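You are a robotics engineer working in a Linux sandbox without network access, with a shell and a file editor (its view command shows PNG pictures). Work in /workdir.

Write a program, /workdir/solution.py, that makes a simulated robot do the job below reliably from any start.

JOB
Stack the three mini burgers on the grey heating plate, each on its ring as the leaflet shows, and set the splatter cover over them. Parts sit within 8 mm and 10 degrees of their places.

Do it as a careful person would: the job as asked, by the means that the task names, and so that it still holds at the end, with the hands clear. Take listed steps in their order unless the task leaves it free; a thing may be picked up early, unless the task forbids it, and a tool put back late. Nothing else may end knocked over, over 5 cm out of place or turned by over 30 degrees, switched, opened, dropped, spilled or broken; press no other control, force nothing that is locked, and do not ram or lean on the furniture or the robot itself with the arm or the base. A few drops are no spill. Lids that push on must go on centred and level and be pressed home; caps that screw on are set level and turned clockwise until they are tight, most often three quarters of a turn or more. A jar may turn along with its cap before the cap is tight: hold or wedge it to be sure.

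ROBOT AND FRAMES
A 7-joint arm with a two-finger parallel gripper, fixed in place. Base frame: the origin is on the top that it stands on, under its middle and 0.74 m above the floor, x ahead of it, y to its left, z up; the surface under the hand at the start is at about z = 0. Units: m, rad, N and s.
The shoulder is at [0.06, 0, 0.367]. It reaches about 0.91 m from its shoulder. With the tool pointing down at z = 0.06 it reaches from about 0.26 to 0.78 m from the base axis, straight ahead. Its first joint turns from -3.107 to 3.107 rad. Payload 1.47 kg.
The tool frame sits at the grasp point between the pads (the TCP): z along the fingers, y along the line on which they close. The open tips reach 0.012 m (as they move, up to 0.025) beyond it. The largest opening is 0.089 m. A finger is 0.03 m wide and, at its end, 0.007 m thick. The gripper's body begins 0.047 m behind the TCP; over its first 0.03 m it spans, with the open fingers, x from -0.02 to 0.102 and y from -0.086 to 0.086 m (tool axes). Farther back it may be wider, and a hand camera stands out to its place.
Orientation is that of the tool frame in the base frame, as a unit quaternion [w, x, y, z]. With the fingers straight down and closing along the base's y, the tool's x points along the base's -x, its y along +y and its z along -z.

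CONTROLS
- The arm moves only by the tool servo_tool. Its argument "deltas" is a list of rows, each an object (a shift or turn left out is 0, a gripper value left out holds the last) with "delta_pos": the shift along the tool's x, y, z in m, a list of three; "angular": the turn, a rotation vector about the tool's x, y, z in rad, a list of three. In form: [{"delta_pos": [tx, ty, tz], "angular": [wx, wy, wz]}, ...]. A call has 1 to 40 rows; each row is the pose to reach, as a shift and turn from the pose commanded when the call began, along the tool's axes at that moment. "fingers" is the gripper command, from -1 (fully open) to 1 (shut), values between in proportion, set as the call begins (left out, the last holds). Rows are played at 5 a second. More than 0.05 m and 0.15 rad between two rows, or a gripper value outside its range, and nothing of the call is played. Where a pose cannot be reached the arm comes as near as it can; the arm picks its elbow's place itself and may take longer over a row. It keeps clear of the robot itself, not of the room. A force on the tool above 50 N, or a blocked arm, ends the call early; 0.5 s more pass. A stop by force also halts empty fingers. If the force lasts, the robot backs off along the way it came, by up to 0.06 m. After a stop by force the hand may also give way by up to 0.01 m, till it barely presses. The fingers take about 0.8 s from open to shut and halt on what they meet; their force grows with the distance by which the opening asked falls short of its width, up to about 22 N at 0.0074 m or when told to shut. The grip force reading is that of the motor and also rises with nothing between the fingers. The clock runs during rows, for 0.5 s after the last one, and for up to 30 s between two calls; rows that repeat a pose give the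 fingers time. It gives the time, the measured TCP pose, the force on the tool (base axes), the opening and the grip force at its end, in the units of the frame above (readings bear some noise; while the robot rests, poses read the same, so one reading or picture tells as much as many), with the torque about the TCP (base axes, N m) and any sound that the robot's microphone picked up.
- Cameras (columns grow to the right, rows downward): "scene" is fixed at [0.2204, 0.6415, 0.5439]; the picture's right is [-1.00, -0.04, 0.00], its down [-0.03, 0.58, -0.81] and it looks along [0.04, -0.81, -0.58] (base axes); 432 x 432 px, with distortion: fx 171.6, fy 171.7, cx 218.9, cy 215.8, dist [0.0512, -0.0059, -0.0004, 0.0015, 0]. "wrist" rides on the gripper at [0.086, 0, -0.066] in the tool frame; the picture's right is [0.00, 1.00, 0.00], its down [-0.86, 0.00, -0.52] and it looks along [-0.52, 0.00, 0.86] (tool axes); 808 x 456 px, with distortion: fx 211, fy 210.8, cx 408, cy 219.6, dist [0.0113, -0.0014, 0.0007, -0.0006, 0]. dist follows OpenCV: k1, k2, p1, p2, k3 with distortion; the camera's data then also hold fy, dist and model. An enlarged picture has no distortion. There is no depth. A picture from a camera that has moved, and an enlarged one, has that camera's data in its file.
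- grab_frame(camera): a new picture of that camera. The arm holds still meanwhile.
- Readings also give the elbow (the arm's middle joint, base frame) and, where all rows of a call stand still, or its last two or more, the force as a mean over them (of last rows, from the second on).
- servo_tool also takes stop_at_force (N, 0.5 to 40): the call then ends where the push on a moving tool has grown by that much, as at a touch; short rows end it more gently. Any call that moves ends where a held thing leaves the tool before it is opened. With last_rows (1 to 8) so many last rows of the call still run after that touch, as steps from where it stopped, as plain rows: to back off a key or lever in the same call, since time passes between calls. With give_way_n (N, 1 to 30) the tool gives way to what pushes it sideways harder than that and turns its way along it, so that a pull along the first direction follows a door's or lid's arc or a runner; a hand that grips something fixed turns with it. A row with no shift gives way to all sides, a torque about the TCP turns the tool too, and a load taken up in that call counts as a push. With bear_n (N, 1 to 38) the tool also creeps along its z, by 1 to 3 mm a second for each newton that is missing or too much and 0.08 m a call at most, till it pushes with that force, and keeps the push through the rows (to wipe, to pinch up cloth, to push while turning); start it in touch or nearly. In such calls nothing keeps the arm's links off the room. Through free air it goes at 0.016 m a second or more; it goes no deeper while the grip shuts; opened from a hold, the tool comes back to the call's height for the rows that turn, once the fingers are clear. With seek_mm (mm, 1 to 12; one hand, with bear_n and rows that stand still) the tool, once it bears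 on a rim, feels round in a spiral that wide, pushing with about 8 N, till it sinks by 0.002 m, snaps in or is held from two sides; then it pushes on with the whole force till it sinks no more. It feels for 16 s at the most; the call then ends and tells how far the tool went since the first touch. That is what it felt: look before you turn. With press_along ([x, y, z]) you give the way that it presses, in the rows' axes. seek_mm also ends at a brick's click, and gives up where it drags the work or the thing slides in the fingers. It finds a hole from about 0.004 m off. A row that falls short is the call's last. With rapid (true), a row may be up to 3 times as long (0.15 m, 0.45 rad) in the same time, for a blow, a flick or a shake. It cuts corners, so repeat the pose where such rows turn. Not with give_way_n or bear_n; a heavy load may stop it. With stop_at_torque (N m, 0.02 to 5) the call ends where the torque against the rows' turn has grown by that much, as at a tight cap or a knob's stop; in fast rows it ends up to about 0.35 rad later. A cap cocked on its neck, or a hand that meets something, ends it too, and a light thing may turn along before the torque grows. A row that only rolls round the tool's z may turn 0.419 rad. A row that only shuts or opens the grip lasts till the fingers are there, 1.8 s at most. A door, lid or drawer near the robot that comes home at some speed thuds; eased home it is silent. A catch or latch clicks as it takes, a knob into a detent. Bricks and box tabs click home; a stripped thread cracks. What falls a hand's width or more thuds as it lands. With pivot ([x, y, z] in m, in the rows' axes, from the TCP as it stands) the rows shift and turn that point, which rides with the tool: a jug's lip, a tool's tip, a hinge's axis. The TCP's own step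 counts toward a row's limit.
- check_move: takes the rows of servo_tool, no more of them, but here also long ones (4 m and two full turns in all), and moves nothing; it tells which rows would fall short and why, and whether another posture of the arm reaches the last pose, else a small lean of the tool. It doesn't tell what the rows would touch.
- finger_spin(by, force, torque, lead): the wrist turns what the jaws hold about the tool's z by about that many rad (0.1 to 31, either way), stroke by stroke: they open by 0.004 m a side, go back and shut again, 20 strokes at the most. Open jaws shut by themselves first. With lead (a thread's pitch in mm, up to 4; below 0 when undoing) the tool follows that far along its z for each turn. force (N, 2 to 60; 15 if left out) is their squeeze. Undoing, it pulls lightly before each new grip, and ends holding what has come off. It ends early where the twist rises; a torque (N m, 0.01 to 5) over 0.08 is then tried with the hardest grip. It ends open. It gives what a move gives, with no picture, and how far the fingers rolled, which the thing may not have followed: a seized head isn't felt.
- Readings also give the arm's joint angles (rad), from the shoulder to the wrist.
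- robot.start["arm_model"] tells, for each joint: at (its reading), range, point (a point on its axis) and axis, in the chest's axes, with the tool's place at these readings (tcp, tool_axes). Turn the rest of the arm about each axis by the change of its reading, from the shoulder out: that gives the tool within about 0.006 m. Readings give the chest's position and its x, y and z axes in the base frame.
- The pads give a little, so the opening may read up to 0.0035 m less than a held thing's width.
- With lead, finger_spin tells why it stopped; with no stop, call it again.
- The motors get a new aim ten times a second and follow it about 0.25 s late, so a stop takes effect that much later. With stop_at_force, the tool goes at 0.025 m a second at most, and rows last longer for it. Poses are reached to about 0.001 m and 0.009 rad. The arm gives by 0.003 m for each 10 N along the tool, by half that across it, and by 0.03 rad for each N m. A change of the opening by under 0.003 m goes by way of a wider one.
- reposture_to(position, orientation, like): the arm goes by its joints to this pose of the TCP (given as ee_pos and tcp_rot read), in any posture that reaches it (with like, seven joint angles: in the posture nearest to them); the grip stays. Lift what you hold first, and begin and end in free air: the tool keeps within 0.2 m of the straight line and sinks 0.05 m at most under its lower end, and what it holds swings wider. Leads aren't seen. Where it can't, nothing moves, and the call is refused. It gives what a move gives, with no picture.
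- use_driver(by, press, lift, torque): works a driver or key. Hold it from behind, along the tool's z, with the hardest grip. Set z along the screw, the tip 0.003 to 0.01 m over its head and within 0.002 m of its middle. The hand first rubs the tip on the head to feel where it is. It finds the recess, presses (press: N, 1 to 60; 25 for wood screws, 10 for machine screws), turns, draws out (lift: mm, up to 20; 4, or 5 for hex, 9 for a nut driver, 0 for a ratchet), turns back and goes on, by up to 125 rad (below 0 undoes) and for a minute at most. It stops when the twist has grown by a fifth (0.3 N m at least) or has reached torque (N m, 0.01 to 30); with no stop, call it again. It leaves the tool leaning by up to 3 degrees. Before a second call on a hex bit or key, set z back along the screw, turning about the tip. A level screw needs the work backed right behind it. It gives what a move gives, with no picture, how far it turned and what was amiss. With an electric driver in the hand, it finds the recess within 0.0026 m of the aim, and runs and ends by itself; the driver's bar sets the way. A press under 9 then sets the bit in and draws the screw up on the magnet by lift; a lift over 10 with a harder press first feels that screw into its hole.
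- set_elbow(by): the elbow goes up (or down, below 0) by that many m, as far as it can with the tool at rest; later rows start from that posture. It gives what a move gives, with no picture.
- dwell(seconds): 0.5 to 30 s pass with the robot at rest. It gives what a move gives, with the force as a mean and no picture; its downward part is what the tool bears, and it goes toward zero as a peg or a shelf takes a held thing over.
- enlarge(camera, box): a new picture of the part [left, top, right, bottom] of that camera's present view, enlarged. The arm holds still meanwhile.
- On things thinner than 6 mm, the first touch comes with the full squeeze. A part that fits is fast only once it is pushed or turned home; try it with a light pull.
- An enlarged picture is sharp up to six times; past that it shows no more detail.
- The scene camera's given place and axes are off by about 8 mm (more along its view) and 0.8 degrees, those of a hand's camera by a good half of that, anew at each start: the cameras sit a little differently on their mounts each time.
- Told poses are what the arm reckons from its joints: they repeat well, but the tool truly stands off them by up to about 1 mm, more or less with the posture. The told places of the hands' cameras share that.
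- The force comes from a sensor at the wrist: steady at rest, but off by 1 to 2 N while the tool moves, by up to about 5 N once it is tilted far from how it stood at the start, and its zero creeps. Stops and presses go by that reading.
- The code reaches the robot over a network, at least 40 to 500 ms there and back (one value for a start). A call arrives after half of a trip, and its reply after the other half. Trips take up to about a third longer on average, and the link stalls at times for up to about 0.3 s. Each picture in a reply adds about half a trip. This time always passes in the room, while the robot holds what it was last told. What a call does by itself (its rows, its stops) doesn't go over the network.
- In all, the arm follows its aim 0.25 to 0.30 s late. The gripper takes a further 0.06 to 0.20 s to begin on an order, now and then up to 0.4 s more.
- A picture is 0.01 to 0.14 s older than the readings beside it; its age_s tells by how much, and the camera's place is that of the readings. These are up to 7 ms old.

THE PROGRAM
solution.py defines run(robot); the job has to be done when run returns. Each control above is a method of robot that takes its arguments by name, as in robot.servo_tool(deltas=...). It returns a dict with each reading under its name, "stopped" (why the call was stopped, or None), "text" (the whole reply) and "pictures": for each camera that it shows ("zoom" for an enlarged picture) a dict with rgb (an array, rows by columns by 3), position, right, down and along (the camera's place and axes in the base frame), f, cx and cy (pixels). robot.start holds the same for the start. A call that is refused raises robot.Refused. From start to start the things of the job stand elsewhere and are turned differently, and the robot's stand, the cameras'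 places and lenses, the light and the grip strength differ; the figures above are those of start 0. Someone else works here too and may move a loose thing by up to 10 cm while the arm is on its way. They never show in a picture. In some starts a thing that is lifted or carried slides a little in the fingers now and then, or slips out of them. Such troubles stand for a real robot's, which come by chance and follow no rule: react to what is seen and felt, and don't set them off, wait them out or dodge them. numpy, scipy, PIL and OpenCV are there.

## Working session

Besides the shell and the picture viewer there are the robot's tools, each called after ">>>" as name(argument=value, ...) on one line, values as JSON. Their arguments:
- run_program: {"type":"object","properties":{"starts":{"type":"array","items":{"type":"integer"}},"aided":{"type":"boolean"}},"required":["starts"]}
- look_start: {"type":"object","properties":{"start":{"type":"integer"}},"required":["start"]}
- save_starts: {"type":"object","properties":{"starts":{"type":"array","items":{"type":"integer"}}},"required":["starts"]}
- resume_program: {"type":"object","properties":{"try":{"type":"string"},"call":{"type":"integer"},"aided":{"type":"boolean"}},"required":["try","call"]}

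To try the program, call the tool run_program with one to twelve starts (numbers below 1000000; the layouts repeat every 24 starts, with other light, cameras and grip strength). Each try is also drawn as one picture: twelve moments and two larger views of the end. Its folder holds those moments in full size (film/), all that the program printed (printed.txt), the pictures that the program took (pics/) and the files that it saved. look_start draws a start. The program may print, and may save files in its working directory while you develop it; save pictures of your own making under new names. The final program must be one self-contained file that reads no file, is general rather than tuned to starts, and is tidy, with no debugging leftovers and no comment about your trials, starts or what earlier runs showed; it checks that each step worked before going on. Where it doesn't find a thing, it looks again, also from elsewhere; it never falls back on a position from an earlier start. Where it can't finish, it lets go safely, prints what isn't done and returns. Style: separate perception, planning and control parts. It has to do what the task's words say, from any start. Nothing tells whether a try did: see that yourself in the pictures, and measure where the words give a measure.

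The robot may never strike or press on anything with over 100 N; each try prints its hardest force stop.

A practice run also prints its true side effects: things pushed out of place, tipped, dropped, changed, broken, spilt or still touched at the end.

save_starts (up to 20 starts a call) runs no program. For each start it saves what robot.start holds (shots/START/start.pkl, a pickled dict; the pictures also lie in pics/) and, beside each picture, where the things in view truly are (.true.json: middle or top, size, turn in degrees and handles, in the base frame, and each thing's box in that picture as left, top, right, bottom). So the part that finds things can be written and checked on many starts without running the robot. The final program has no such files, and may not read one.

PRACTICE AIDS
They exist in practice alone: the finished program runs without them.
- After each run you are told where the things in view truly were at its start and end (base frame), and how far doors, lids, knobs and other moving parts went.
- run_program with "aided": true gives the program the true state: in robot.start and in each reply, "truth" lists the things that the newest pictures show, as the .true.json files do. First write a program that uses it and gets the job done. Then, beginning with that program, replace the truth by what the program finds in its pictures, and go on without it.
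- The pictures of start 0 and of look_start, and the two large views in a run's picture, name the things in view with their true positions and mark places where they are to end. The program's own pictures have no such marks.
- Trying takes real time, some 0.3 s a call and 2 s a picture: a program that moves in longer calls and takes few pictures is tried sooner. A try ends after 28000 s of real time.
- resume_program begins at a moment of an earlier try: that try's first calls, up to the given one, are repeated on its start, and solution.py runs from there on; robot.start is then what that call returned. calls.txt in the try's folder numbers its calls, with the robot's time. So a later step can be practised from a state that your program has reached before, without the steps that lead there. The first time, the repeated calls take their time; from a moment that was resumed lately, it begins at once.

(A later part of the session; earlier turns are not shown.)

View /workdir/dev/a.png

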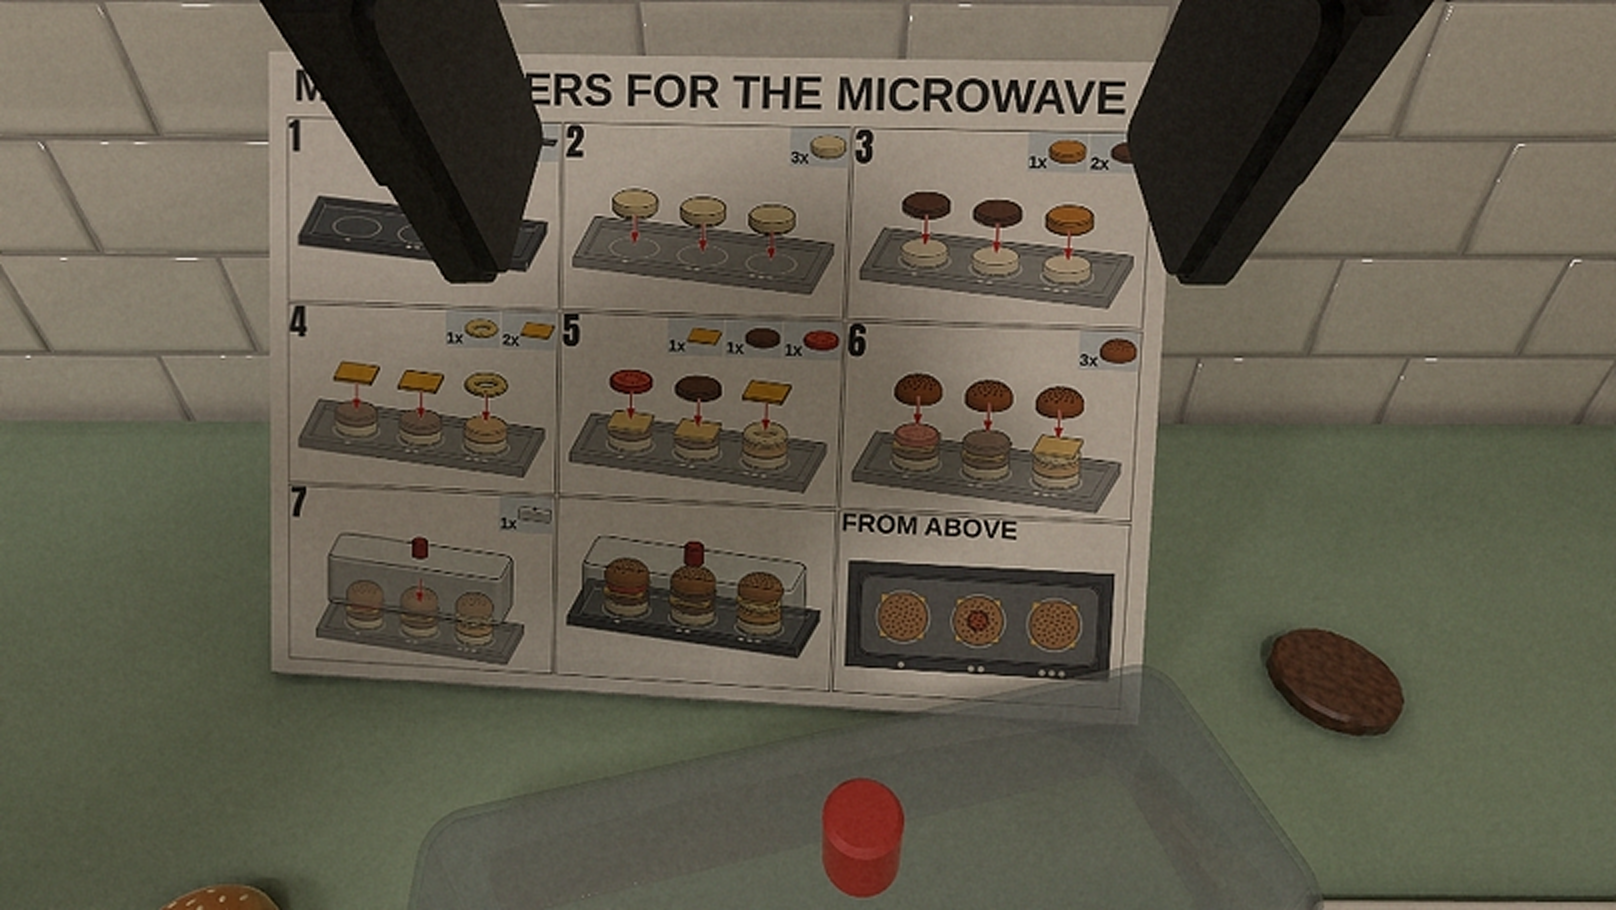

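View /workdir/runs/004_start0/film.png

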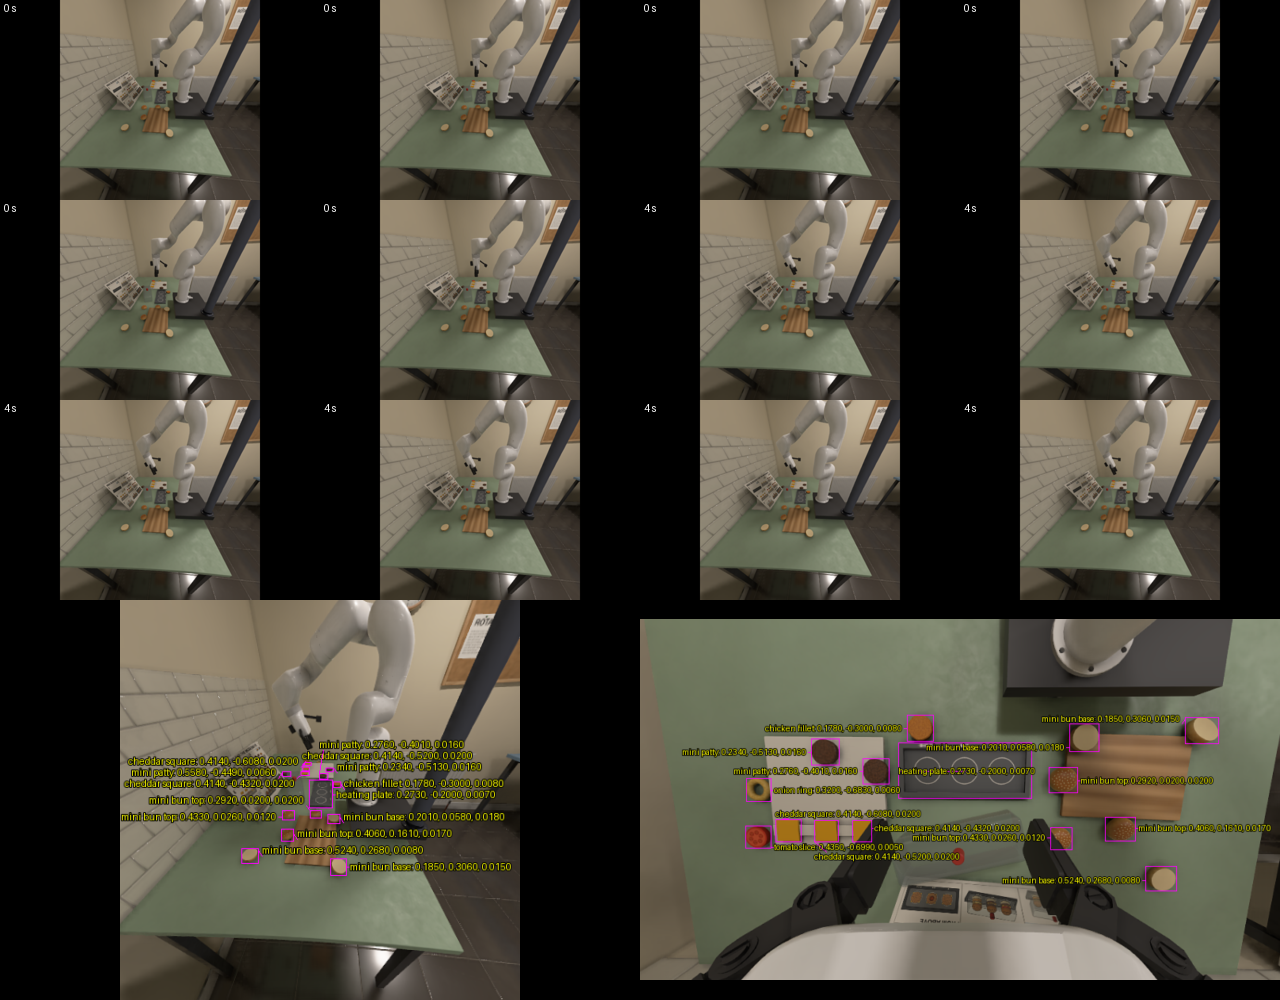

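```bash
cd /workdir; cat > dev/lib0.py <<'E'
import numpy as np, pickle, time
from scipy.spatial.transform import Rotation as Rot

def quat_R(q): return Rot.from_quat([q[1],q[2],q[3],q[0]]).as_matrix()
def down(yaw=0.0, pitch=0.0):
    return Rot.from_euler('z',yaw).as_matrix()@Rot.from_euler('y',-pitch).as_matrix()@np.diag([-1.,1,-1])
class A:
    def __init__(s,robot): s.r=robot; s.last=robot.start
    def rows(s,p,R,step=0.04,n=None):
        p0=np.array(s.last['ee_pos']); R0=quat_R(s.last['tcp_rot'])
        d=R0.T@(np.array(p)-p0); w=Rot.from_matrix(R0.T@R).as_rotvec()
        n=n or int(max(1,np.ceil(np.linalg.norm(d)/step),np.ceil(np.linalg.norm(w)/0.13)))
        return [{'delta_pos':list(d*i/n),'angular':list(w*i/n)} for i in range(1,n+1)]
    def move(s,p,R,step=0.04,v=False,**k):
        s.last=s.r.servo_tool(deltas=s.rows(p,R,step),**k)
        if v: print(s.last['text'])
        else: s.show()
    def show(s,t=''):
        l=s.last; print(t,l['time_s'],l['ee_pos'],l['tcp_rot'],'F',l['wrist_force'],'w',l['width'],'g',l['grip_force'],l['stopped'],l.get('sound'))
    def fing(s,c,n=1):
        s.last=s.r.servo_tool(deltas=[{}]*n,fingers=c); s.show('fing %.3f'%c)
E
cat dev/lib0.py > solution.py; cat >> solution.py <<'E'
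def run(robot):
    a=A(robot)
    for p,y in [([0.201,0.058,0.03],0),([0.201,0.058,0.03],1.57),([0.201,0.058,0.03],-1.57),([0.201,0.058,0.03],3.1),([0.435,-0.699,0.03],-1.0),([0.435,-0.699,0.03],0.5)]:
        r=robot.check_move(deltas=a.rows(p,down(y),n=4)); print(p,y,{k:v for k,v in r.items() if k not in('truth','text')})
    P=[0.25,-0.66]
    a.move([0.313,-0.5,0.2],down(-1.0))
    a.move([0.1,-0.5,0.06],down(-1.2))
    for c in [-1,-0.8,-0.6,-0.4,-0.3,-0.2,-0.1,0.2,0.5,1]:
        a.fing(c)
        a.move([0.1,-0.5,0.0],down(-1.2),step=0.004,stop_at_force=3,v=(c==-1))
        a.last=robot.dwell(seconds=0.5); a.show('dwell')
        a.move([0.1,-0.5,0.035],down(-1.2))
    a.move([0.1,-0.5,0.2],down(-1.2),fingers=-1)
E
```

```text
(no output)
```

>>> run_program(starts=[0])

```text
start 0: the program ran to its end; ended at 54 s after 49 calls; force stops 0; side effects: none; picture: runs/005_start0/film.png
truly, at the start (base frame, m): heating plate middle [0.273, -0.2, 0.007], turned -90.0 degrees; mini bun base middle [0.201, 0.058, 0.018], turned -53.0 degrees; mini patty middle [0.234, -0.513, 0.016], turned -97.0 degrees; cheddar square middle [0.414, -0.608, 0.02], turned -90.0 degrees; tomato slice middle [0.435, -0.699, 0.005], turned -73.0 degrees; mini bun top middle [0.406, 0.161, 0.017], turned 80.0 degrees; mini bun base middle [0.524, 0.268, 0.008], turned 62.0 degrees; mini patty middle [0.558, -0.449, 0.006], turned 68.0 degrees; cheddar square middle [0.414, -0.52, 0.02], turned -90.0 degrees; mini patty middle [0.276, -0.401, 0.016], turned -161.0 degrees; mini bun top middle [0.433, 0.026, 0.012], turned 93.0 degrees; mini bun base middle [0.185, 0.306, 0.015], turned 153.0 degrees; chicken fillet middle [0.178, -0.3, 0.008], turned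 -145.0 degrees; onion ring middle [0.32, -0.683, 0.006], turned -179.0 degrees; cheddar square middle [0.414, -0.432, 0.02], turned -90.0 degrees; mini bun top middle [0.292, 0.02, 0.02], turned 167.0 degrees
truly, at the end (base frame, m): heating plate middle [0.273, -0.2, 0.007], turned -90.0 degrees; mini bun base middle [0.201, 0.058, 0.018], turned -53.0 degrees; mini patty middle [0.234, -0.513, 0.016], turned -97.0 degrees; cheddar square middle [0.414, -0.608, 0.02], turned -90.0 degrees; mini bun top middle [0.406, 0.161, 0.017], turned 80.0 degrees; mini bun base middle [0.524, 0.268, 0.008], turned 62.0 degrees; mini patty middle [0.558, -0.449, 0.006], turned 68.0 degrees; cheddar square middle [0.414, -0.52, 0.02], turned -90.0 degrees; mini patty middle [0.276, -0.401, 0.016], turned -161.0 degrees; mini bun top middle [0.433, 0.026, 0.012], turned 93.0 degrees; mini bun base middle [0.185, 0.306, 0.015], turned 153.0 degrees; chicken fillet middle [0.178, -0.3, 0.008], turned -145.0 degrees; onion ring middle [0.32, -0.683, 0.006], turned -179.0 degrees; cheddar square middle [0.414, -0.432, 0.02], turned -90.0 degrees; mini bun top middle [0.292, 0.02, 0.02], turned 167.0 degrees; splatter cover middle [0.439, -0.21, 0.051], turned -76.0 degrees
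6 [0.1003, -0.5001, 0.0346] [-0.001, 0.563, 0.827, -0.003] F [0.0, 0.1, 0.3] w 0.0536 g 0.1 None None
fing -0.100 35.6 [0.1005, -0.5001, 0.0346] [-0.001, 0.563, 0.827, -0.003] F [0.2, -0.1, 0.1] w 0.0488 g 0.1 None None
 37.1 [0.0999, -0.4999, 0.0238] [0.0, 0.563, 0.827, -0.002] F [-0.3, 0.3, 1.1] w 0.0488 g 0.1 stopped in row 5: the force on the tool changed by as much as was asked; the commanded pose now lies on the row's line, as far along as the tool got None
dwell 38.2 [0.1001, -0.4999, 0.0238] [-0.001, 0.563, 0.827, -0.003] F [-0.4, -0.2, 0.8] w 0.0488 g 0.0 None None
 39.0 [0.0997, -0.4998, 0.0342] [0.001, 0.566, 0.824, 0.004] F [0.0, -0.1, 0.1] w 0.0488 g 0.1 None None
fing 0.200 40.0 [0.0996, -0.5, 0.0343] [0.001, 0.566, 0.824, 0.004] F [0.2, 0.3, 0.2] w 0.0355 g 0.1 None None
 41.5 [0.0995, -0.4999, 0.025] [0.0, 0.566, 0.824, 0.003] F [0.2, 0.5, 0.9] w 0.0355 g 0.0 stopped in row 5: the force on the tool changed by as much as was asked; the commanded pose now lies on the row's line, as far along as the tool got None
dwell 42.5 [0.0994, -0.5, 0.025] [0.0, 0.566, 0.824, 0.003] F [0.4, 0.2, 0.6] w 0.0355 g 0.1 None None
 43.3 [0.1003, -0.5004, 0.0352] [-0.001, 0.563, 0.827, -0.002] F [0.3, 0.1, 0.1] w 0.0355 g 0.0 None None
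fing 0.500 44.3 [0.1003, -0.5005, 0.0352] [-0.001, 0.563, 0.827, -0.002] F [0.1, 0.0, -0.1] w 0.0215 g 0.0 None None
 45.8 [0.1007, -0.4999, 0.0259] [0.0, 0.563, 0.827, -0.002] F [0.1, 0.4, 1.0] w 0.0215 g 0.2 stopped in row 4: the force on the tool changed by as much as was asked; the commanded pose now lies on the row's line, as far along as the tool got None
dwell 46.8 [0.1007, -0.4999, 0.0259] [-0.001, 0.563, 0.827, -0.002] F [0.4, 0.3, 0.6] w 0.0215 g 0.6 None None
 47.6 [0.0995, -0.5004, 0.0345] [0.003, 0.566, 0.824, 0.0] F [0.2, -0.1, 0.0] w 0.0215 g 0.0 None None
fing 1.000 48.8 [0.0995, -0.5006, 0.0345] [0.003, 0.566, 0.824, 0.0] F [0.2, 0.0, 0.0] w 0.0 g 18.0 None None
 50.3 [0.0996, -0.4994, 0.0248] [0.003, 0.566, 0.825, 0.0] F [0.1, 0.2, 0.7] w 0.0 g 18.1 stopped in row 4: the force on the tool changed by as much as was asked; the commanded pose now lies on the row's line, as far along as the tool got None
dwell 51.4 [0.0996, -0.4995, 0.0248] [0.003, 0.566, 0.824, 0.0] F [-0.1, 0.3, 0.4] w 0.0 g 17.7 None None
 52.2 [0.0995, -0.5005, 0.0349] [-0.002, 0.563, 0.827, 0.001] F [0.1, -0.1, 0.0] w 0.0 g 17.8 None None
 53.8 [0.1014, -0.4994, 0.2001] [-0.001, 0.564, 0.826, -0.001] F [0.0, 0.1, -0.1] w 0.0888 g 0.1 None None
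```

```bash
cd /workdir; cat $(ls -d runs/*|tail -1)/printed.txt
```

```text
[0.201, 0.058, 0.03] 0 {'stopped': None, 'would fall short': "row 3, 4 (row 3: the arm would meet the robot's body; short by 0.087 m and 0.0 rad; no clear posture reaches the last pose from here; it does with the tool turned by [-0.192, 0.192, 0.0] rad about the base axes)", 'pictures': {}}
[0.201, 0.058, 0.03] 1.57 {'stopped': None, 'would fall short': "row 3, 4 (row 3: the arm would meet the robot's body; short by 0.051 m and 0.227 rad; no clear posture reaches the last pose from here; it does with the tool turned by [-0.367, 0.367, 0.0] rad about the base axes)", 'pictures': {}}
[0.201, 0.058, 0.03] -1.57 {'stopped': None, 'would fall short': "row 2, 3, 4 (row 2: the arm would meet the robot's body; short by 0.023 m and 0.105 rad; no clear posture reaches the last pose from here; it does with the tool turned by [0.0, 0.524, 0.0] rad about the base axes)", 'pictures': {}}
[0.201, 0.058, 0.03] 3.1 {'stopped': None, 'would fall short': "row 3 (row 3: the arm would meet the robot's body; short by 0.029 m and 0.227 rad; another posture of the arm reaches the last pose)", 'pictures': {}}
[0.435, -0.699, 0.03] -1.0 {'stopped': None, 'would fall short': 'row 4 (row 4: the arm is stretched; short by 0.082 m and 0.14 rad; no clear posture reaches the last pose from here)', 'pictures': {}}
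[0.435, -0.699, 0.03] 0.5 {'stopped': None, 'would fall short': 'row 4 (row 4: the arm is stretched; short by 0.082 m and 0.07 rad; no clear posture reaches the last pose from here)', 'pictures': {}}
 2.8 [0.3144, -0.5007, 0.2001] [-0.001, 0.478, 0.878, 0.001] F [-0.1, 0.2, 0.0] w 0.0888 g 0.0 None None
 4.8 [0.0999, -0.4995, 0.0598] [0.002, 0.563, 0.826, -0.002] F [0.2, -0.1, -0.1] w 0.0888 g 0.0 None None
fing -1.000 5.6 [0.0994, -0.4991, 0.0597] [0.0, 0.566, 0.824, -0.001] F [0.0, -0.1, 0.1] w 0.0888 g 0.1 None None
time_s: 8.9
ee_pos: [0.1003, -0.5003, 0.0132]
tcp_rot: [0.001, 0.564, 0.826, -0.001]
wrist_force: [-0.5, -0.2, 0.6]
torque: [0.0, -0.05, 0.0]
width: 0.0888
grip_force: 0.0
joint angles: [-1.422, 0.721, -0.059, 2.061, 0.11, 0.361, 2.77]
elbow: [0.0911, -0.231, 0.5531]
joints allow a turn about the tool's z of: [0.873, -6.283]
chest position: [-0.0, -0.0, 0.3671]
chest axes: [[1.0, 0.0, 0.0], [0.0, 1.0, 0.0], [0.0, 0.0, 1.0]]
stopped in row 14: the force on the tool changed by as much as was asked; the commanded pose now lies on the row's line, as far along as the tool got
dwell 9.9 [0.1004, -0.5002, 0.0132] [0.0, 0.564, 0.826, -0.001] F [0.0, -0.1, 0.4] w 0.0888 g 0.0 None None
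 10.7 [0.0993, -0.4997, 0.0348] [0.0, 0.564, 0.826, -0.001] F [0.1, -0.5, 0.1] w 0.0888 g 0.0 None None
fing -0.800 11.8 [0.0996, -0.5002, 0.0351] [0.0, 0.564, 0.826, -0.001] F [0.1, -0.1, 0.1] w 0.0799 g 0.1 None None
 13.7 [0.1, -0.5003, 0.0164] [0.001, 0.563, 0.827, -0.001] F [0.1, 0.0, 1.1] w 0.0799 g 0.1 stopped in row 7: the force on the tool changed by as much as was asked; the commanded pose now lies on the row's line, as far along as the tool got None
dwell 14.7 [0.1, -0.5003, 0.0164] [0.001, 0.564, 0.826, -0.001] F [0.4, -0.2, 0.9] w 0.0799 g 0.5 None None
 15.5 [0.0997, -0.4997, 0.0341] [-0.002, 0.567, 0.824, 0.003] F [0.1, -0.1, -0.1] w 0.0799 g 0.1 None None
fing -0.600 16.5 [0.0998, -0.5, 0.0342] [-0.002, 0.567, 0.824, 0.002] F [0.1, -0.2, 0.0] w 0.0707 g 0.2 None None
 18.3 [0.0999, -0.5006, 0.0192] [0.001, 0.564, 0.826, 0.0] F [0.1, 0.7, 1.2] w 0.071 g 0.0 stopped in row 6: the force on the tool changed by as much as was asked; the commanded pose now lies on the row's line, as far along as the tool got None
dwell 19.4 [0.0997, -0.4995, 0.0191] [0.001, 0.564, 0.826, -0.001] F [0.1, -0.1, 0.5] w 0.0707 g 0.2 None None
 20.2 [0.1002, -0.4999, 0.035] [0.0, 0.567, 0.824, 0.001] F [0.2, 0.0, -0.1] w 0.0707 g 0.2 None None
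fing -0.400 21.4 [0.1003, -0.5, 0.0351] [-0.001, 0.567, 0.824, 0.002] F [0.1, -0.1, 0.0] w 0.0622 g 0.0 None None
 23.1 [0.0998, -0.5004, 0.0213] [0.0, 0.564, 0.826, 0.002] F [-0.3, 0.3, 0.9] w 0.0622 g 0.3 stopped in row 6: the force on the tool changed by as much as was asked; the commanded pose now lies on the row's line, as far along as the tool got None
dwell 24.1 [0.0999, -0.5004, 0.0213] [0.0, 0.564, 0.826, 0.001] F [-0.3, 0.3, 0.7] w 0.0622 g 0.0 None None
 24.9 [0.1002, -0.4994, 0.0344] [0.0, 0.564, 0.826, 0.001] F [0.0, 0.1, 0.1] w 0.0622 g 0.0 None None
fing -0.300 25.9 [0.1003, -0.4996, 0.0345] [0.0, 0.564, 0.826, 0.001] F [-0.1, 0.1, -0.1] w 0.0581 g 0.0 None None
 27.6 [0.1004, -0.5003, 0.0222] [0.0, 0.563, 0.827, 0.002] F [0.0, 0.3, 0.9] w 0.0581 g 0.5 stopped in row 5: the force on the tool changed by as much as was asked; the commanded pose now lies on the row's line, as far along as the tool got None
dwell 28.6 [0.1003, -0.5003, 0.0222] [0.0, 0.564, 0.826, 0.001] F [0.4, 0.2, 0.8] w 0.0581 g 0.6 None None
 29.6 [0.0997, -0.499, 0.0344] [0.003, 0.567, 0.824, -0.002] F [-0.1, 0.1, -0.1] w 0.0581 g 0.2 None None
fing -0.200 31.2 [0.0996, -0.4995, 0.0348] [0.003, 0.567, 0.824, -0.002] F [0.3, 0.1, 0.2] w 0.0536 g 0.1 None None
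 32.7 [0.0999, -0.4997, 0.0227] [0.0, 0.567, 0.824, 0.002] F [0.4, 0.8, 0.9] w 0.054 g 0.3 stopped in row 5: the force on the tool changed by as much as was asked; the commanded pose now lies on the row's line, as far along as the tool got None
dwell 33.8 [0.0998, -0.4998, 0.0227] [0.0, 0.567, 0.824, 0.002] F [0.4, -0.1, 0.6] w 0.0536 g 0.1 None None
 34.6 [0.1003, -0.5001, 0.0346] [-0.001, 0.563, 0.827, -0.003] F [0.0, 0.1, 0.3] w 0.0536 g 0.1 None None
fing -0.100 35.6 [0.1005, -0.5001, 0.0346] [-0.001, 0.563, 0.827, -0.003] F [0.2, -0.1, 0.1] w 0.0488 g 0.1 None None
 37.1 [0.0999, -0.4999, 0.0238] [0.0, 0.563, 0.827, -0.002] F [-0.3, 0.3, 1.1] w 0.0488 g 0.1 stopped in row 5: the force on the tool changed by as much as was asked; the commanded pose now lies on the row's line, as far along as the tool got None
dwell 38.2 [0.1001, -0.4999, 0.0238] [-0.001, 0.563, 0.827, -0.003] F [-0.4, -0.2, 0.8] w 0.0488 g 0.0 None None
 39.0 [0.0997, -0.4998, 0.0342] [0.001, 0.566, 0.824, 0.004] F [0.0, -0.1, 0.1] w 0.0488 g 0.1 None None
fing 0.200 40.0 [0.0996, -0.5, 0.0343] [0.001, 0.566, 0.824, 0.004] F [0.2, 0.3, 0.2] w 0.0355 g 0.1 None None
 41.5 [0.0995, -0.4999, 0.025] [0.0, 0.566, 0.824, 0.003] F [0.2, 0.5, 0.9] w 0.0355 g 0.0 stopped in row 5: the force on the tool changed by as much as was asked; the commanded pose now lies on the row's line, as far along as the tool got None
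dwell 42.5 [0.0994, -0.5, 0.025] [0.0, 0.566, 0.824, 0.003] F [0.4, 0.2, 0.6] w 0.0355 g 0.1 None None
 43.3 [0.1003, -0.5004, 0.0352] [-0.001, 0.563, 0.827, -0.002] F [0.3, 0.1, 0.1] w 0.0355 g 0.0 None None
fing 0.500 44.3 [0.1003, -0.5005, 0.0352] [-0.001, 0.563, 0.827, -0.002] F [0.1, 0.0, -0.1] w 0.0215 g 0.0 None None
 45.8 [0.1007, -0.4999, 0.0259] [0.0, 0.563, 0.827, -0.002] F [0.1, 0.4, 1.0] w 0.0215 g 0.2 stopped in row 4: the force on the tool changed by as much as was asked; the commanded pose now lies on the row's line, as far along as the tool got None
dwell 46.8 [0.1007, -0.4999, 0.0259] [-0.001, 0.563, 0.827, -0.002] F [0.4, 0.3, 0.6] w 0.0215 g 0.6 None None
 47.6 [0.0995, -0.5004, 0.0345] [0.003, 0.566, 0.824, 0.0] F [0.2, -0.1, 0.0] w 0.0215 g 0.0 None None
fing 1.000 48.8 [0.0995, -0.5006, 0.0345] [0.003, 0.566, 0.824, 0.0] F [0.2, 0.0, 0.0] w 0.0 g 18.0 None None
 50.3 [0.0996, -0.4994, 0.0248] [0.003, 0.566, 0.825, 0.0] F [0.1, 0.2, 0.7] w 0.0 g 18.1 stopped in row 4: the force on the tool changed by as much as was asked; the commanded pose now lies on the row's line, as far along as the tool got None
dwell 51.4 [0.0996, -0.4995, 0.0248] [0.003, 0.566, 0.824, 0.0] F [-0.1, 0.3, 0.4] w 0.0 g 17.7 None None
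 52.2 [0.0995, -0.5005, 0.0349] [-0.002, 0.563, 0.827, 0.001] F [0.1, -0.1, 0.0] w 0.0 g 17.8 None None
 53.8 [0.1014, -0.4994, 0.2001] [-0.001, 0.564, 0.826, -0.001] F [0.0, 0.1, -0.1] w 0.0888 g 0.1 None None
```

```bash
cd /workdir; cat > dev/truth.py <<'E'
import json, numpy as np
def things(s):
    T={}
    for f in ['scene','wrist']:
        for x in json.load(open(f'/workdir/shots/{s}/pics/000_{f}.true.json'))['things']:
            T[(x['name'],tuple(x['centre']))]=x
    return list(T.values())
E
cat > dev/plot.py <<'E'
import sys; sys.path.insert(0,'dev')
from truth import *
import cv2
S=700
im=np.full((int(1.2*S),int(1.8*S),3),255,np.uint8)
px=lambda x,y:(int((0.9-y)*S),int((0.95-x)*S))
col={'mini bun base':(150,200,230),'mini bun top':(40,110,190),'mini patty':(30,40,80),'chicken fillet':(0,140,255),'onion ring':(0,220,220),'tomato slice':(0,0,255),'cheddar square':(0,180,0)}
for r in (0.2,0.72,0.8): cv2.circle(im,px(0.06,0),int(r*S),(200,200,200),1)
cv2.circle(im,px(0.0,0),3,(0,0,0),-1)
for s in range(24):
    for t in things(s):
        if t['name'] in col:
            c=t['centre']; cv2.circle(im,px(*c[:2]),int(0.012*S),col[t['name']],2)
            r=np.hypot(c[0]-0.06,c[1])
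            if r<0.24 or r>0.70: print(s,t['name'],c,t['tilt'],round(r,3)); cv2.putText(im,str(s),px(*c[:2]),0,0.5,(0,0,0),1)
cv2.imwrite('dev/a.png',im)
dm=[]
for s in range(24):
    T=[t for t in things(s) if t['name'] in col]
    d=sorted((round(float(np.hypot(*(np.array(a['centre'][:2])-b['centre'][:2]))),3),a['name'][-5:],b['name'][-5:]) for i,a in enumerate(T) for b in T[:i] if not(a['name']==b['name']=='cheddar square'))
    dm.append(d[0])
print(sorted(dm))
E
python3 dev/plot.py
```

```text
0 mini bun base [0.201, 0.058, 0.018] 0 0.152
0 cheddar square [0.414, -0.608, 0.02] 0 0.704
0 tomato slice [0.435, -0.699, 0.005] 0 0.793
0 onion ring [0.32, -0.683, 0.006] 0 0.731
0 mini bun top [0.292, 0.02, 0.02] 18 0.233
1 mini patty [0.59, -0.572, 0.006] 0 0.78
1 cheddar square [0.414, -0.608, 0.02] 0 0.704
1 mini patty [0.344, -0.738, 0.006] 0 0.791
2 mini patty [0.235, -0.131, 0.012] 0 0.219
3 mini patty [0.191, -0.182, 0.014] 19 0.224
3 mini bun top [0.266, 0.061, 0.018] 0 0.215
4 mini patty [0.268, -0.042, 0.012] 0 0.212
5 mini bun base [0.234, 0.028, 0.018] 0 0.176
5 cheddar square [0.414, -0.658, 0.02] 0 0.747
5 mini patty [0.318, -0.677, 0.016] 0 0.724
5 onion ring [0.519, -0.532, 0.006] 0 0.703
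6 mini patty [0.32, -0.693, 0.006] 0 0.74
6 mini bun top [0.222, 0.078, 0.021] 22 0.18
6 mini bun top [0.271, -0.049, 0.018] 0 0.217
7 mini patty [0.276, -0.009, 0.006] 0 0.216
8 mini bun base [0.264, 0.004, 0.018] 0 0.204
8 cheddar square [0.414, -0.608, 0.02] 0 0.704
8 mini bun base [0.222, 0.137, 0.018] 0 0.212
8 chicken fillet [0.487, -0.708, 0.008] 0 0.827
9 mini bun base [0.262, 0.097, 0.018] 0 0.224
9 cheddar square [0.414, -0.608, 0.02] 0 0.704
9 mini patty [0.115, -0.166, 0.006] 0 0.175
9 onion ring [0.537, -0.605, 0.006] 0 0.77
10 mini patty [0.252, -0.748, 0.014] 17 0.772
10 cheddar square [0.432, -0.68, 0.02] 0 0.775
10 mini bun top [0.24, 0.002, 0.022] 0 0.18
11 tomato slice [0.783, 0.01, 0.005] 0 0.723
11 mini patty [0.282, 0.068, 0.012] 0 0.232
12 cheddar square [0.414, -0.608, 0.02] 0 0.704
12 tomato slice [0.393, -0.736, 0.005] 0 0.808
12 mini bun base [0.268, 0.018, 0.018] 0 0.209
12 onion ring [0.533, -0.654, 0.006] 0 0.807
13 mini bun base [0.159, 0.195, 0.018] 0 0.219
13 chicken fillet [0.153, -0.18, 0.008] 0 0.203
14 mini bun base [0.268, -0.074, 0.014] 0 0.221
14 mini bun base [0.16, 0.185, 0.018] 0 0.21
15 mini bun top [0.469, 0.588, 0.012] 0 0.716
15 onion ring [0.084, -0.216, 0.006] 0 0.217
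16 mini bun base [0.226, 0.093, 0.014] 0 0.19
16 mini patty [0.237, -0.039, 0.012] 0 0.181
17 mini bun base [0.163, -0.018, 0.017] 25 0.105
17 cheddar square [0.414, -0.608, 0.02] 0 0.704
17 mini bun base [0.259, 0.014, 0.018] 0 0.199
17 mini bun top [0.246, 0.093, 0.022] 0 0.208
18 mini bun base [0.41, 0.641, 0.008] 0 0.73
18 tomato slice [0.225, 0.029, 0.011] 0 0.168
18 mini patty [0.135, -0.192, 0.006] 0 0.206
19 mini patty [0.592, -0.55, 0.006] 0 0.765
19 mini patty [0.276, -0.693, 0.006] 0 0.726
19 mini bun base [0.269, 0.067, 0.018] 0 0.219
20 mini patty [0.203, -0.137, 0.016] 0 0.198
20 mini patty [0.123, -0.225, 0.006] 0 0.234
20 mini patty [0.243, 0.05, 0.016] 0 0.19
20 mini bun base [0.257, 0.782, 0.008] 0 0.806
20 mini bun top [0.538, 0.649, 0.012] 0 0.806
21 tomato slice [0.1, -0.209, 0.005] 0 0.213
21 mini bun top [0.251, -0.054, 0.02] 4 0.198
22 mini bun base [0.16, 0.065, 0.008] 0 0.119
22 mini patty [0.2, -0.037, 0.016] 0 0.145
23 mini patty [0.208, -0.099, 0.016] 0 0.178
[(0.078, ' base', 'n top'), (0.079, ' ring', 'patty'), (0.08, 'n top', ' base'), (0.082, 'illet', 'patty'), (0.082, 'quare', 'patty'), (0.083, 'quare', ' ring'), (0.086, ' ring', 'quare'), (0.086, 'quare', 'illet'), (0.087, ' ring', 'quare'), (0.088, ' ring', 'patty'), (0.088, 'quare', 'slice'), (0.09, 'illet', 'patty'), (0.091, ' base', 'n top'), (0.091, ' ring', 'patty'), (0.091, 'n top', 'n top'), (0.092, 'quare', 'patty'), (0.092, 'quare', 'patty'), (0.093, 'slice', 'quare'), (0.094, ' ring', 'quare'), (0.096, 'illet', 'slice'), (0.096, 'patty', 'patty'), (0.098, 'n top', 'n top'), (0.099, 'n top', ' base'), (0.1, ' ring', 'quare')]
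```

View /workdir/dev/a.png

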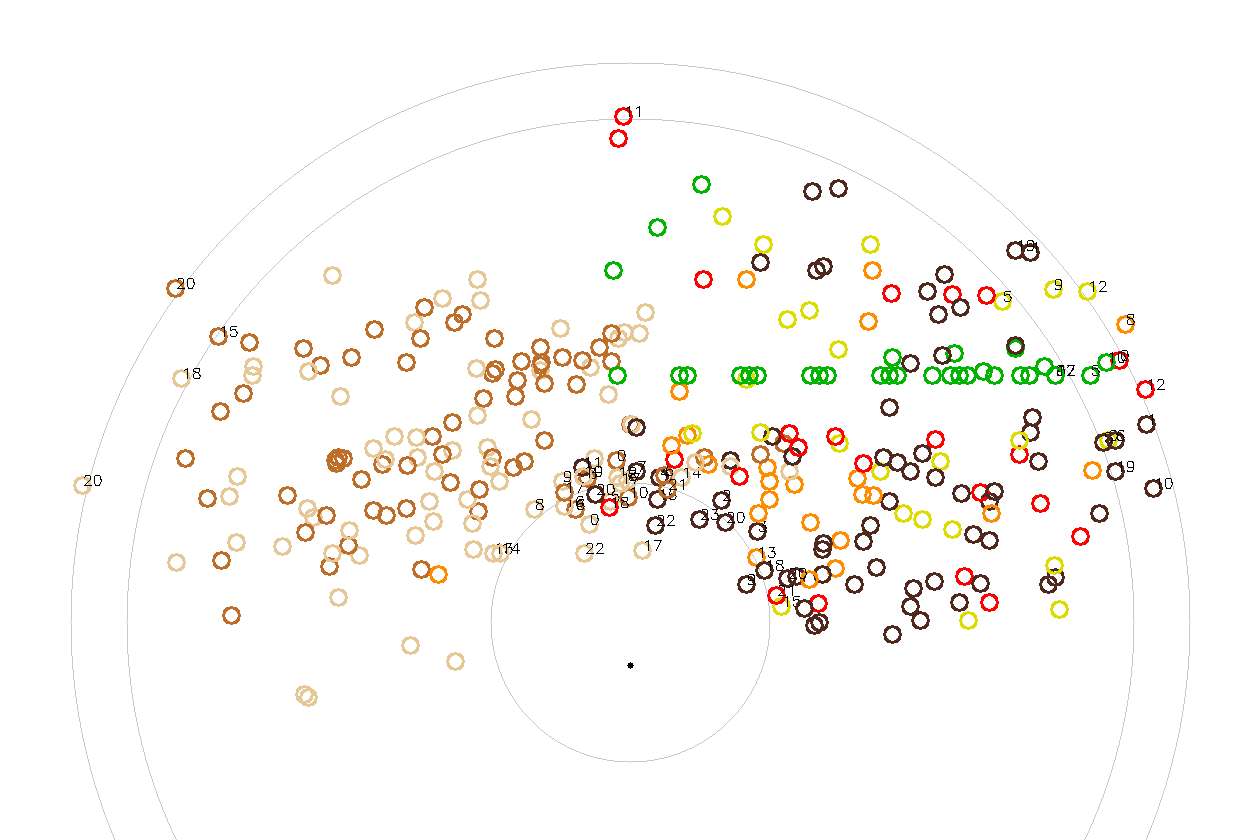

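```bash
cd /workdir; cat >> dev/lib0.py <<'E'
def hand(yaw=0.0, lean=0.0):
    return Rot.from_euler('z',yaw).as_matrix()@Rot.from_euler('y',-lean).as_matrix()@np.diag([1.,-1,-1])
def polar(az,r,z): return np.array([0.06+r*np.cos(az),r*np.sin(az),z])
LOG=[]
def snap(a,tag,box=None,cam='wrist'):
    r=a.r.grab_frame(camera=cam) if box is None else a.r.enlarge(camera=cam,box=box)
    p=dict(list(r['pictures'].values())[0]); p.update(tag=tag,truth=r.get('truth'),ee=a.last['ee_pos'],rot=a.last['tcp_rot'],q=a.last['joint angles'],width=a.last['width'])
    LOG.append(p); return p
def save(): pickle.dump(LOG,open('log.pkl','wb'))
def quat(R):
    q=Rot.from_matrix(R).as_quat(); return [q[3],q[0],q[1],q[2]]
def repo(a,p,R,like=None):
    k={} if like is None else {'like':like}
    a.last=a.r.reposture_to(position=list(map(float,p)),orientation=list(map(float,quat(R))),**k); a.show('repo'); print(a.last['joint angles'])
E
cat dev/lib0.py > solution.py; cat >> solution.py <<'E'
def run(robot):
    a=A(robot)
    repo(a,polar(-0.9,0.42,0.36),hand(-0.9,0.54),like=[-0.9,-0.2,0,1.5,0,1.0,0])
    for az in (-0.9,0,0.9):
        a.move(polar(az,0.42,0.36),hand(az,0.54)); print(a.last['joint angles']); snap(a,'survey')
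    T=LOG[1]['truth']
    print([t for t in LOG[0]['truth']+LOG[1]['truth'] if 'cover' in t['name']])
    a.move([0.35,0.1,0.25],hand(0.3,0.0)); snap(a,'pedestal')
    for nm,p in [('top',[0.406,0.161]),('base',[0.524,0.268]),('top',[0.433,0.026])]:
        az=np.arctan2(p[1],p[0]-0.06)
        a.move(p+[0.2],hand(az,0)); 
        a.move(p+[0.09],hand(az,0)); snap(a,nm); snap(a,nm+'z',[308,110,508,290])
    a.move([0.4,0,0.25],hand(0,0))
    for yaw,lean,p in [(0,0.54,[0.40,-0.21,0.2]),(0,0,[0.40,-0.21,0.2]),(-1.57,0,[0.44,-0.21,0.2]),(-1.57,0,[0.44,-0.21,0.14])]:
        a.move(p,hand(yaw,lean)); snap(a,'cover'); snap(a,'coverz',[206,70,610,298])
    a.move([0.3,-0.2,0.2],hand(-0.5,0)); snap(a,'plate')
    a.move([0.273,-0.2,0.12],hand(0,0)); snap(a,'plate'); snap(a,'platez',[206,70,610,298])
    for nm,p in [('chicken',[0.178,-0.3]),('patty',[0.276,-0.401]),('cheese',[0.414,-0.432]),('onion',[0.31,-0.66])]:
        az=np.arctan2(p[1],p[0]-0.06)
        a.move(p+[0.12],hand(az,0)); 
        a.move(p+[0.09],hand(az,0)); snap(a,nm); snap(a,nm+'z',[308,110,508,290])
    a.move([0.42,-0.67,0.09],hand(-1.07,0.5)); snap(a,'tomato'); snap(a,'tomatoz',[308,110,508,290]); print(a.last['text'])
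    save()
E
cat > dev/sheet.py <<'E'
import pickle,cv2,numpy as np,sys,glob
def sheet(ims,cols,out,scale=1.0):
    ims=[cv2.resize(i,None,fx=scale,fy=scale,interpolation=cv2.INTER_AREA) if scale!=1 else i for i in ims]
    h=max(i.shape[0] for i in ims); w=max(i.shape[1] for i in ims)
    ims=[np.pad(i,((0,h-i.shape[0]),(0,w-i.shape[1]),(0,0))) for i in ims]
    while len(ims)%cols: ims.append(np.zeros_like(ims[0]))
    cv2.imwrite(out,np.vstack([np.hstack(ims[i:i+cols]) for i in range(0,len(ims),cols)])[:,:,::-1])
def last(): return sorted(glob.glob('/workdir/runs/*'))[-1]
E
```

```text
(no output)
```

>>> run_program(starts=[0], aided=true)

```text
start 0: the program ran to its end; ended at 52 s after 58 calls; force stops 0; side effects: none; picture: runs/006_start0/film.png
truly, at the start (base frame, m): heating plate middle [0.273, -0.2, 0.007], turned -90.0 degrees; mini bun base middle [0.201, 0.058, 0.018], turned -53.0 degrees; mini patty middle [0.234, -0.513, 0.016], turned -97.0 degrees; cheddar square middle [0.414, -0.608, 0.02], turned -90.0 degrees; tomato slice middle [0.435, -0.699, 0.005], turned -73.0 degrees; mini bun top middle [0.406, 0.161, 0.017], turned 80.0 degrees; mini bun base middle [0.524, 0.268, 0.008], turned 62.0 degrees; mini patty middle [0.558, -0.449, 0.006], turned 68.0 degrees; cheddar square middle [0.414, -0.52, 0.02], turned -90.0 degrees; mini patty middle [0.276, -0.401, 0.016], turned -161.0 degrees; mini bun top middle [0.433, 0.026, 0.012], turned 93.0 degrees; mini bun base middle [0.185, 0.306, 0.015], turned 153.0 degrees; chicken fillet middle [0.178, -0.3, 0.008], turned -145.0 degrees; onion ring middle [0.32, -0.683, 0.006], turned -179.0 degrees; cheddar square middle [0.414, -0.432, 0.02], turned -90.0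 degrees; mini bun top middle [0.292, 0.02, 0.02], turned 167.0 degrees
truly, at the end (base frame, m): heating plate middle [0.273, -0.2, 0.007], turned -90.0 degrees; mini bun base middle [0.201, 0.058, 0.018], turned -53.0 degrees; mini patty middle [0.234, -0.513, 0.016], turned -97.0 degrees; cheddar square middle [0.414, -0.608, 0.02], turned -90.0 degrees; mini bun top middle [0.406, 0.161, 0.017], turned 80.0 degrees; mini bun base middle [0.524, 0.268, 0.008], turned 62.0 degrees; mini patty middle [0.558, -0.449, 0.006], turned 68.0 degrees; cheddar square middle [0.414, -0.52, 0.02], turned -90.0 degrees; mini patty middle [0.276, -0.401, 0.016], turned -161.0 degrees; mini bun top middle [0.433, 0.026, 0.012], turned 93.0 degrees; mini bun base middle [0.185, 0.306, 0.015], turned 153.0 degrees; chicken fillet middle [0.178, -0.3, 0.008], turned -145.0 degrees; onion ring middle [0.32, -0.683, 0.006], turned -179.0 degrees; cheddar square middle [0.414, -0.432, 0.02], turned -90.0 degrees; mini bun top middle [0.292, 0.02, 0.02], turned 167.0 degrees; splatter cover middle [0.439, -0.21, 0.051], turned -76.0 degrees
F [0.2, 0.0, 0.2] w 0.0888 g 0.0 None None
 24.6 [0.433, 0.0259, 0.2006] [-0.002, 0.999, 0.035, 0.001] F [0.4, 0.2, -0.1] w 0.0888 g 0.2 None None
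 25.8 [0.4328, 0.0252, 0.0897] [0.004, 0.999, 0.034, -0.003] F [0.0, -0.3, 0.1] w 0.0888 g 0.2 None None
 27.8 [0.3992, 0.0003, 0.2508] [0.0, 1.0, 0.002, 0.003] F [0.2, 0.0, 0.0] w 0.0888 g 0.1 None None
 29.6 [0.4001, -0.2104, 0.1989] [0.0, 0.965, -0.001, 0.264] F [0.3, -0.3, 1.4] w 0.0888 g 0.0 None None
 31.4 [0.3989, -0.2098, 0.1999] [0.002, 1.0, -0.003, 0.003] F [0.2, -0.1, 0.0] w 0.0888 g 0.1 None None
 34.8 [0.4405, -0.21, 0.1999] [-0.001, 0.708, -0.706, -0.001] F [-0.1, -0.2, 0.2] w 0.0888 g 0.0 None None
 36.0 [0.4398, -0.2098, 0.1401] [-0.001, 0.708, -0.706, -0.002] F [0.2, 0.0, 0.2] w 0.0888 g 0.1 None None
 38.6 [0.2999, -0.1995, 0.2007] [0.001, 0.969, -0.247, 0.003] F [0.3, -0.1, 0.1] w 0.0888 g 0.1 None None
 40.2 [0.2722, -0.1998, 0.1195] [-0.002, 1.0, -0.001, -0.005] F [0.1, -0.1, 0.3] w 0.0888 g 0.0 None None
 43.0 [0.1785, -0.3008, 0.1201] [-0.001, 0.826, -0.564, 0.002] F [0.5, -0.1, 0.3] w 0.0888 g 0.1 None None
 43.8 [0.1776, -0.2995, 0.0901] [-0.002, 0.827, -0.563, 0.001] F [-0.1, -0.2, 0.3] w 0.0888 g 0.0 None None
 45.4 [0.2768, -0.4012, 0.1205] [0.001, 0.859, -0.512, -0.002] F [0.3, -0.2, 0.2] w 0.0888 g 0.0 None None
 46.2 [0.2758, -0.4007, 0.0895] [0.001, 0.859, -0.512, 0.001] F [0.2, 0.0, 0.4] w 0.0888 g 0.0 None None
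 47.8 [0.4134, -0.4324, 0.1196] [0.0, 0.904, -0.427, -0.001] F [0.1, -0.1, 0.2] w 0.0888 g 0.0 None None
 48.6 [0.4148, -0.4316, 0.0898] [-0.001, 0.904, -0.427, 0.0] F [0.0, 0.0, 0.1] w 0.0888 g 0.1 None None
 49.8 [0.4055, -0.4517, 0.0933] [0.0, 0.898, -0.441, 0.001] F [0.2, 0.1, -0.1] w 0.0888 g 0.1 None None
 50.6 [0.4056, -0.4514, 0.0932] [0.0, 0.898, -0.441, 0.001] F [0.0, 0.0, -0.1] w 0.0888 g 0.0 None None
 51.6 [0.406, -0.4524, 0.0934] [0.003, 0.898, -0.441, 0.002] F [0.1, -0.2, 0.1] w 0.0888 g 0.0 None None
time_s: 51.6
ee_pos: [0.406, -0.4524, 0.0934]
tcp_rot: [0.003, 0.898, -0.441, 0.002]
wrist_force: [0.1, -0.2, 0.1]
torque: [0.01, 0.01, 0.0]
width: 0.0888
grip_force: 0.0
joint angles: [-3.058, -1.693, 1.543, 1.721, 1.689, 1.609, -0.719]
elbow: [0.354, -0.028, 0.3331]
out of reach, approached as far as the arm can: row 1 (row 1: joint 1 at its end (1 is at the shoulder); short by 0.036 m and 0.087 rad)
joints allow a turn about the tool's z of: [3.665, -2.269]
chest position: [-0.0, -0.0, 0.3671]
chest axes: [[1.0, 0.0, 0.0], [0.0, 1.0, 0.0], [0.0, 0.0, 1.0]]
```

```bash
cd /workdir; head -12 runs/006_start0/printed.txt | cut -c1-600; python3 -c "
import sys; sys.path.insert(0,'dev')
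from sheet import *
L=pickle.load(open(last()+'/log.pkl','rb'))
for i,p in enumerate(L): print(i,p['tag'],p['q'])
sheet([L[i]['rgb'] for i in (0,1,2,3,10,12,14,16)],2,'dev/a.png')
"
```

```text
repo 4.2 [0.3213, -0.3286, 0.36] [0.117, 0.868, -0.42, 0.24] F [-0.9, -0.4, 0.9] w 0.0888 g 0.0 None None
[-1.836, -0.815, 0.846, 2.581, 0.969, 0.789, -0.695]
 5.1 [0.3213, -0.3298, 0.36] [0.116, 0.868, -0.419, 0.24] F [-0.7, -0.5, 0.9] w 0.0888 g 0.0 None None
[-1.84, -0.81, 0.848, 2.58, 0.969, 0.785, -0.696]
 8.6 [0.4794, -0.0002, 0.3606] [-0.002, 0.964, 0.0, 0.266] F [0.3, -0.3, 1.1] w 0.0888 g 0.0 None None
[-1.19, -1.061, 0.958, 2.55, 1.203, 1.058, -0.84]
 12.5 [0.3215, 0.3295, 0.3583] [-0.113, 0.868, 0.42, 0.241] F [1.2, 0.2, 0.9] w 0.0888 g 0.0 None None
[-0.85, -1.826, 0.874, 2.525, 1.641, 1.897, -0.942]
[]
 14.7 [0.3496, 0.1005, 0.2498] [-0.003, 0.989, 0.15, 0.001] F [0.0, -0.1, -0.2] w 0.0888 g 0.1 None None
 16.1 [0.4068, 0.161, 0.1992] [0.002, 0.977, 0.213, -0.003] F [0.0, -0.1, 0.0] w 0.0888 g 0.0 None None
 17.3 [0.4058, 0.1602, 0.0903] [-0.001, 0.976, 0.217, 0.0] F [0.3, 0.0, 0.5] w 0.0888 g 0.1 None None
0 survey [-1.84, -0.81, 0.848, 2.58, 0.969, 0.785, -0.696]
1 survey [-1.19, -1.061, 0.958, 2.55, 1.203, 1.058, -0.84]
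2 survey [-0.85, -1.826, 0.874, 2.525, 1.641, 1.897, -0.942]
3 pedestal [-1.204, -1.656, 1.107, 2.585, 1.218, 1.887, -0.983]
4 top [-1.19, -1.682, 1.634, 2.442, 1.693, 1.618, -0.93]
5 topz [-1.19, -1.682, 1.634, 2.442, 1.693, 1.618, -0.93]
6 base [-1.524, -1.674, 1.574, 1.861, 1.676, 1.597, -0.764]
7 basez [-1.524, -1.674, 1.574, 1.861, 1.676, 1.597, -0.764]
8 top [-1.536, -1.667, 1.642, 2.463, 1.679, 1.597, -0.925]
9 topz [-1.536, -1.667, 1.642, 2.463, 1.679, 1.597, -0.925]
10 cover [-2.133, -1.372, 1.388, 2.707, 1.85, 1.55, -1.733]
11 coverz [-2.133, -1.372, 1.388, 2.707, 1.85, 1.55, -1.733]
12 cover [-2.232, -1.47, 1.37, 2.358, 1.363, 1.635, -1.461]
13 coverz [-2.232, -1.47, 1.37, 2.358, 1.363, 1.635, -1.461]
14 cover [-2.306, -1.55, 1.361, 2.222, 1.428, 1.728, 0.169]
15 coverz [-2.306, -1.55, 1.361, 2.222, 1.428, 1.728, 0.169]
16 cover [-2.286, -1.609, 1.501, 2.253, 1.557, 1.655, 0.169]
17 coverz [-2.286, -1.609, 1.501, 2.253, 1.557, 1.655, 0.169]
18 plate [-2.135, -1.543, 1.288, 2.644, 1.312, 1.677, -1.154]
19 plate [-2.11, -1.546, 1.573, 2.74, 1.553, 1.548, -1.707]
20 platez [-2.11, -1.546, 1.573, 2.74, 1.553, 1.548, -1.707]
21 chicken [-2.656, -1.555, 1.677, 2.641, 1.66, 1.51, -0.962]
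22 chickenz [-2.656, -1.555, 1.677, 2.641, 1.66, 1.51, -0.962]
23 patty [-2.908, -1.585, 1.648, 2.18, 1.628, 1.513, -0.873]
24 pattyz [-2.908, -1.585, 1.648, 2.18, 1.628, 1.513, -0.873]
25 cheese [-3.0, -1.585, 1.635, 1.759, 1.597, 1.511, -0.737]
26 cheesez [-3.0, -1.585, 1.635, 1.759, 1.597, 1.511, -0.737]
27 onion [-3.061, -1.669, 1.56, 1.716, 1.667, 1.595, -0.723]
28 onionz [-3.061, -1.669, 1.56, 1.716, 1.667, 1.595, -0.723]
29 tomato [-3.058, -1.693, 1.543, 1.721, 1.689, 1.609, -0.719]
30 tomatoz [-3.058, -1.693, 1.543, 1.721, 1.689, 1.609, -0.719]
```

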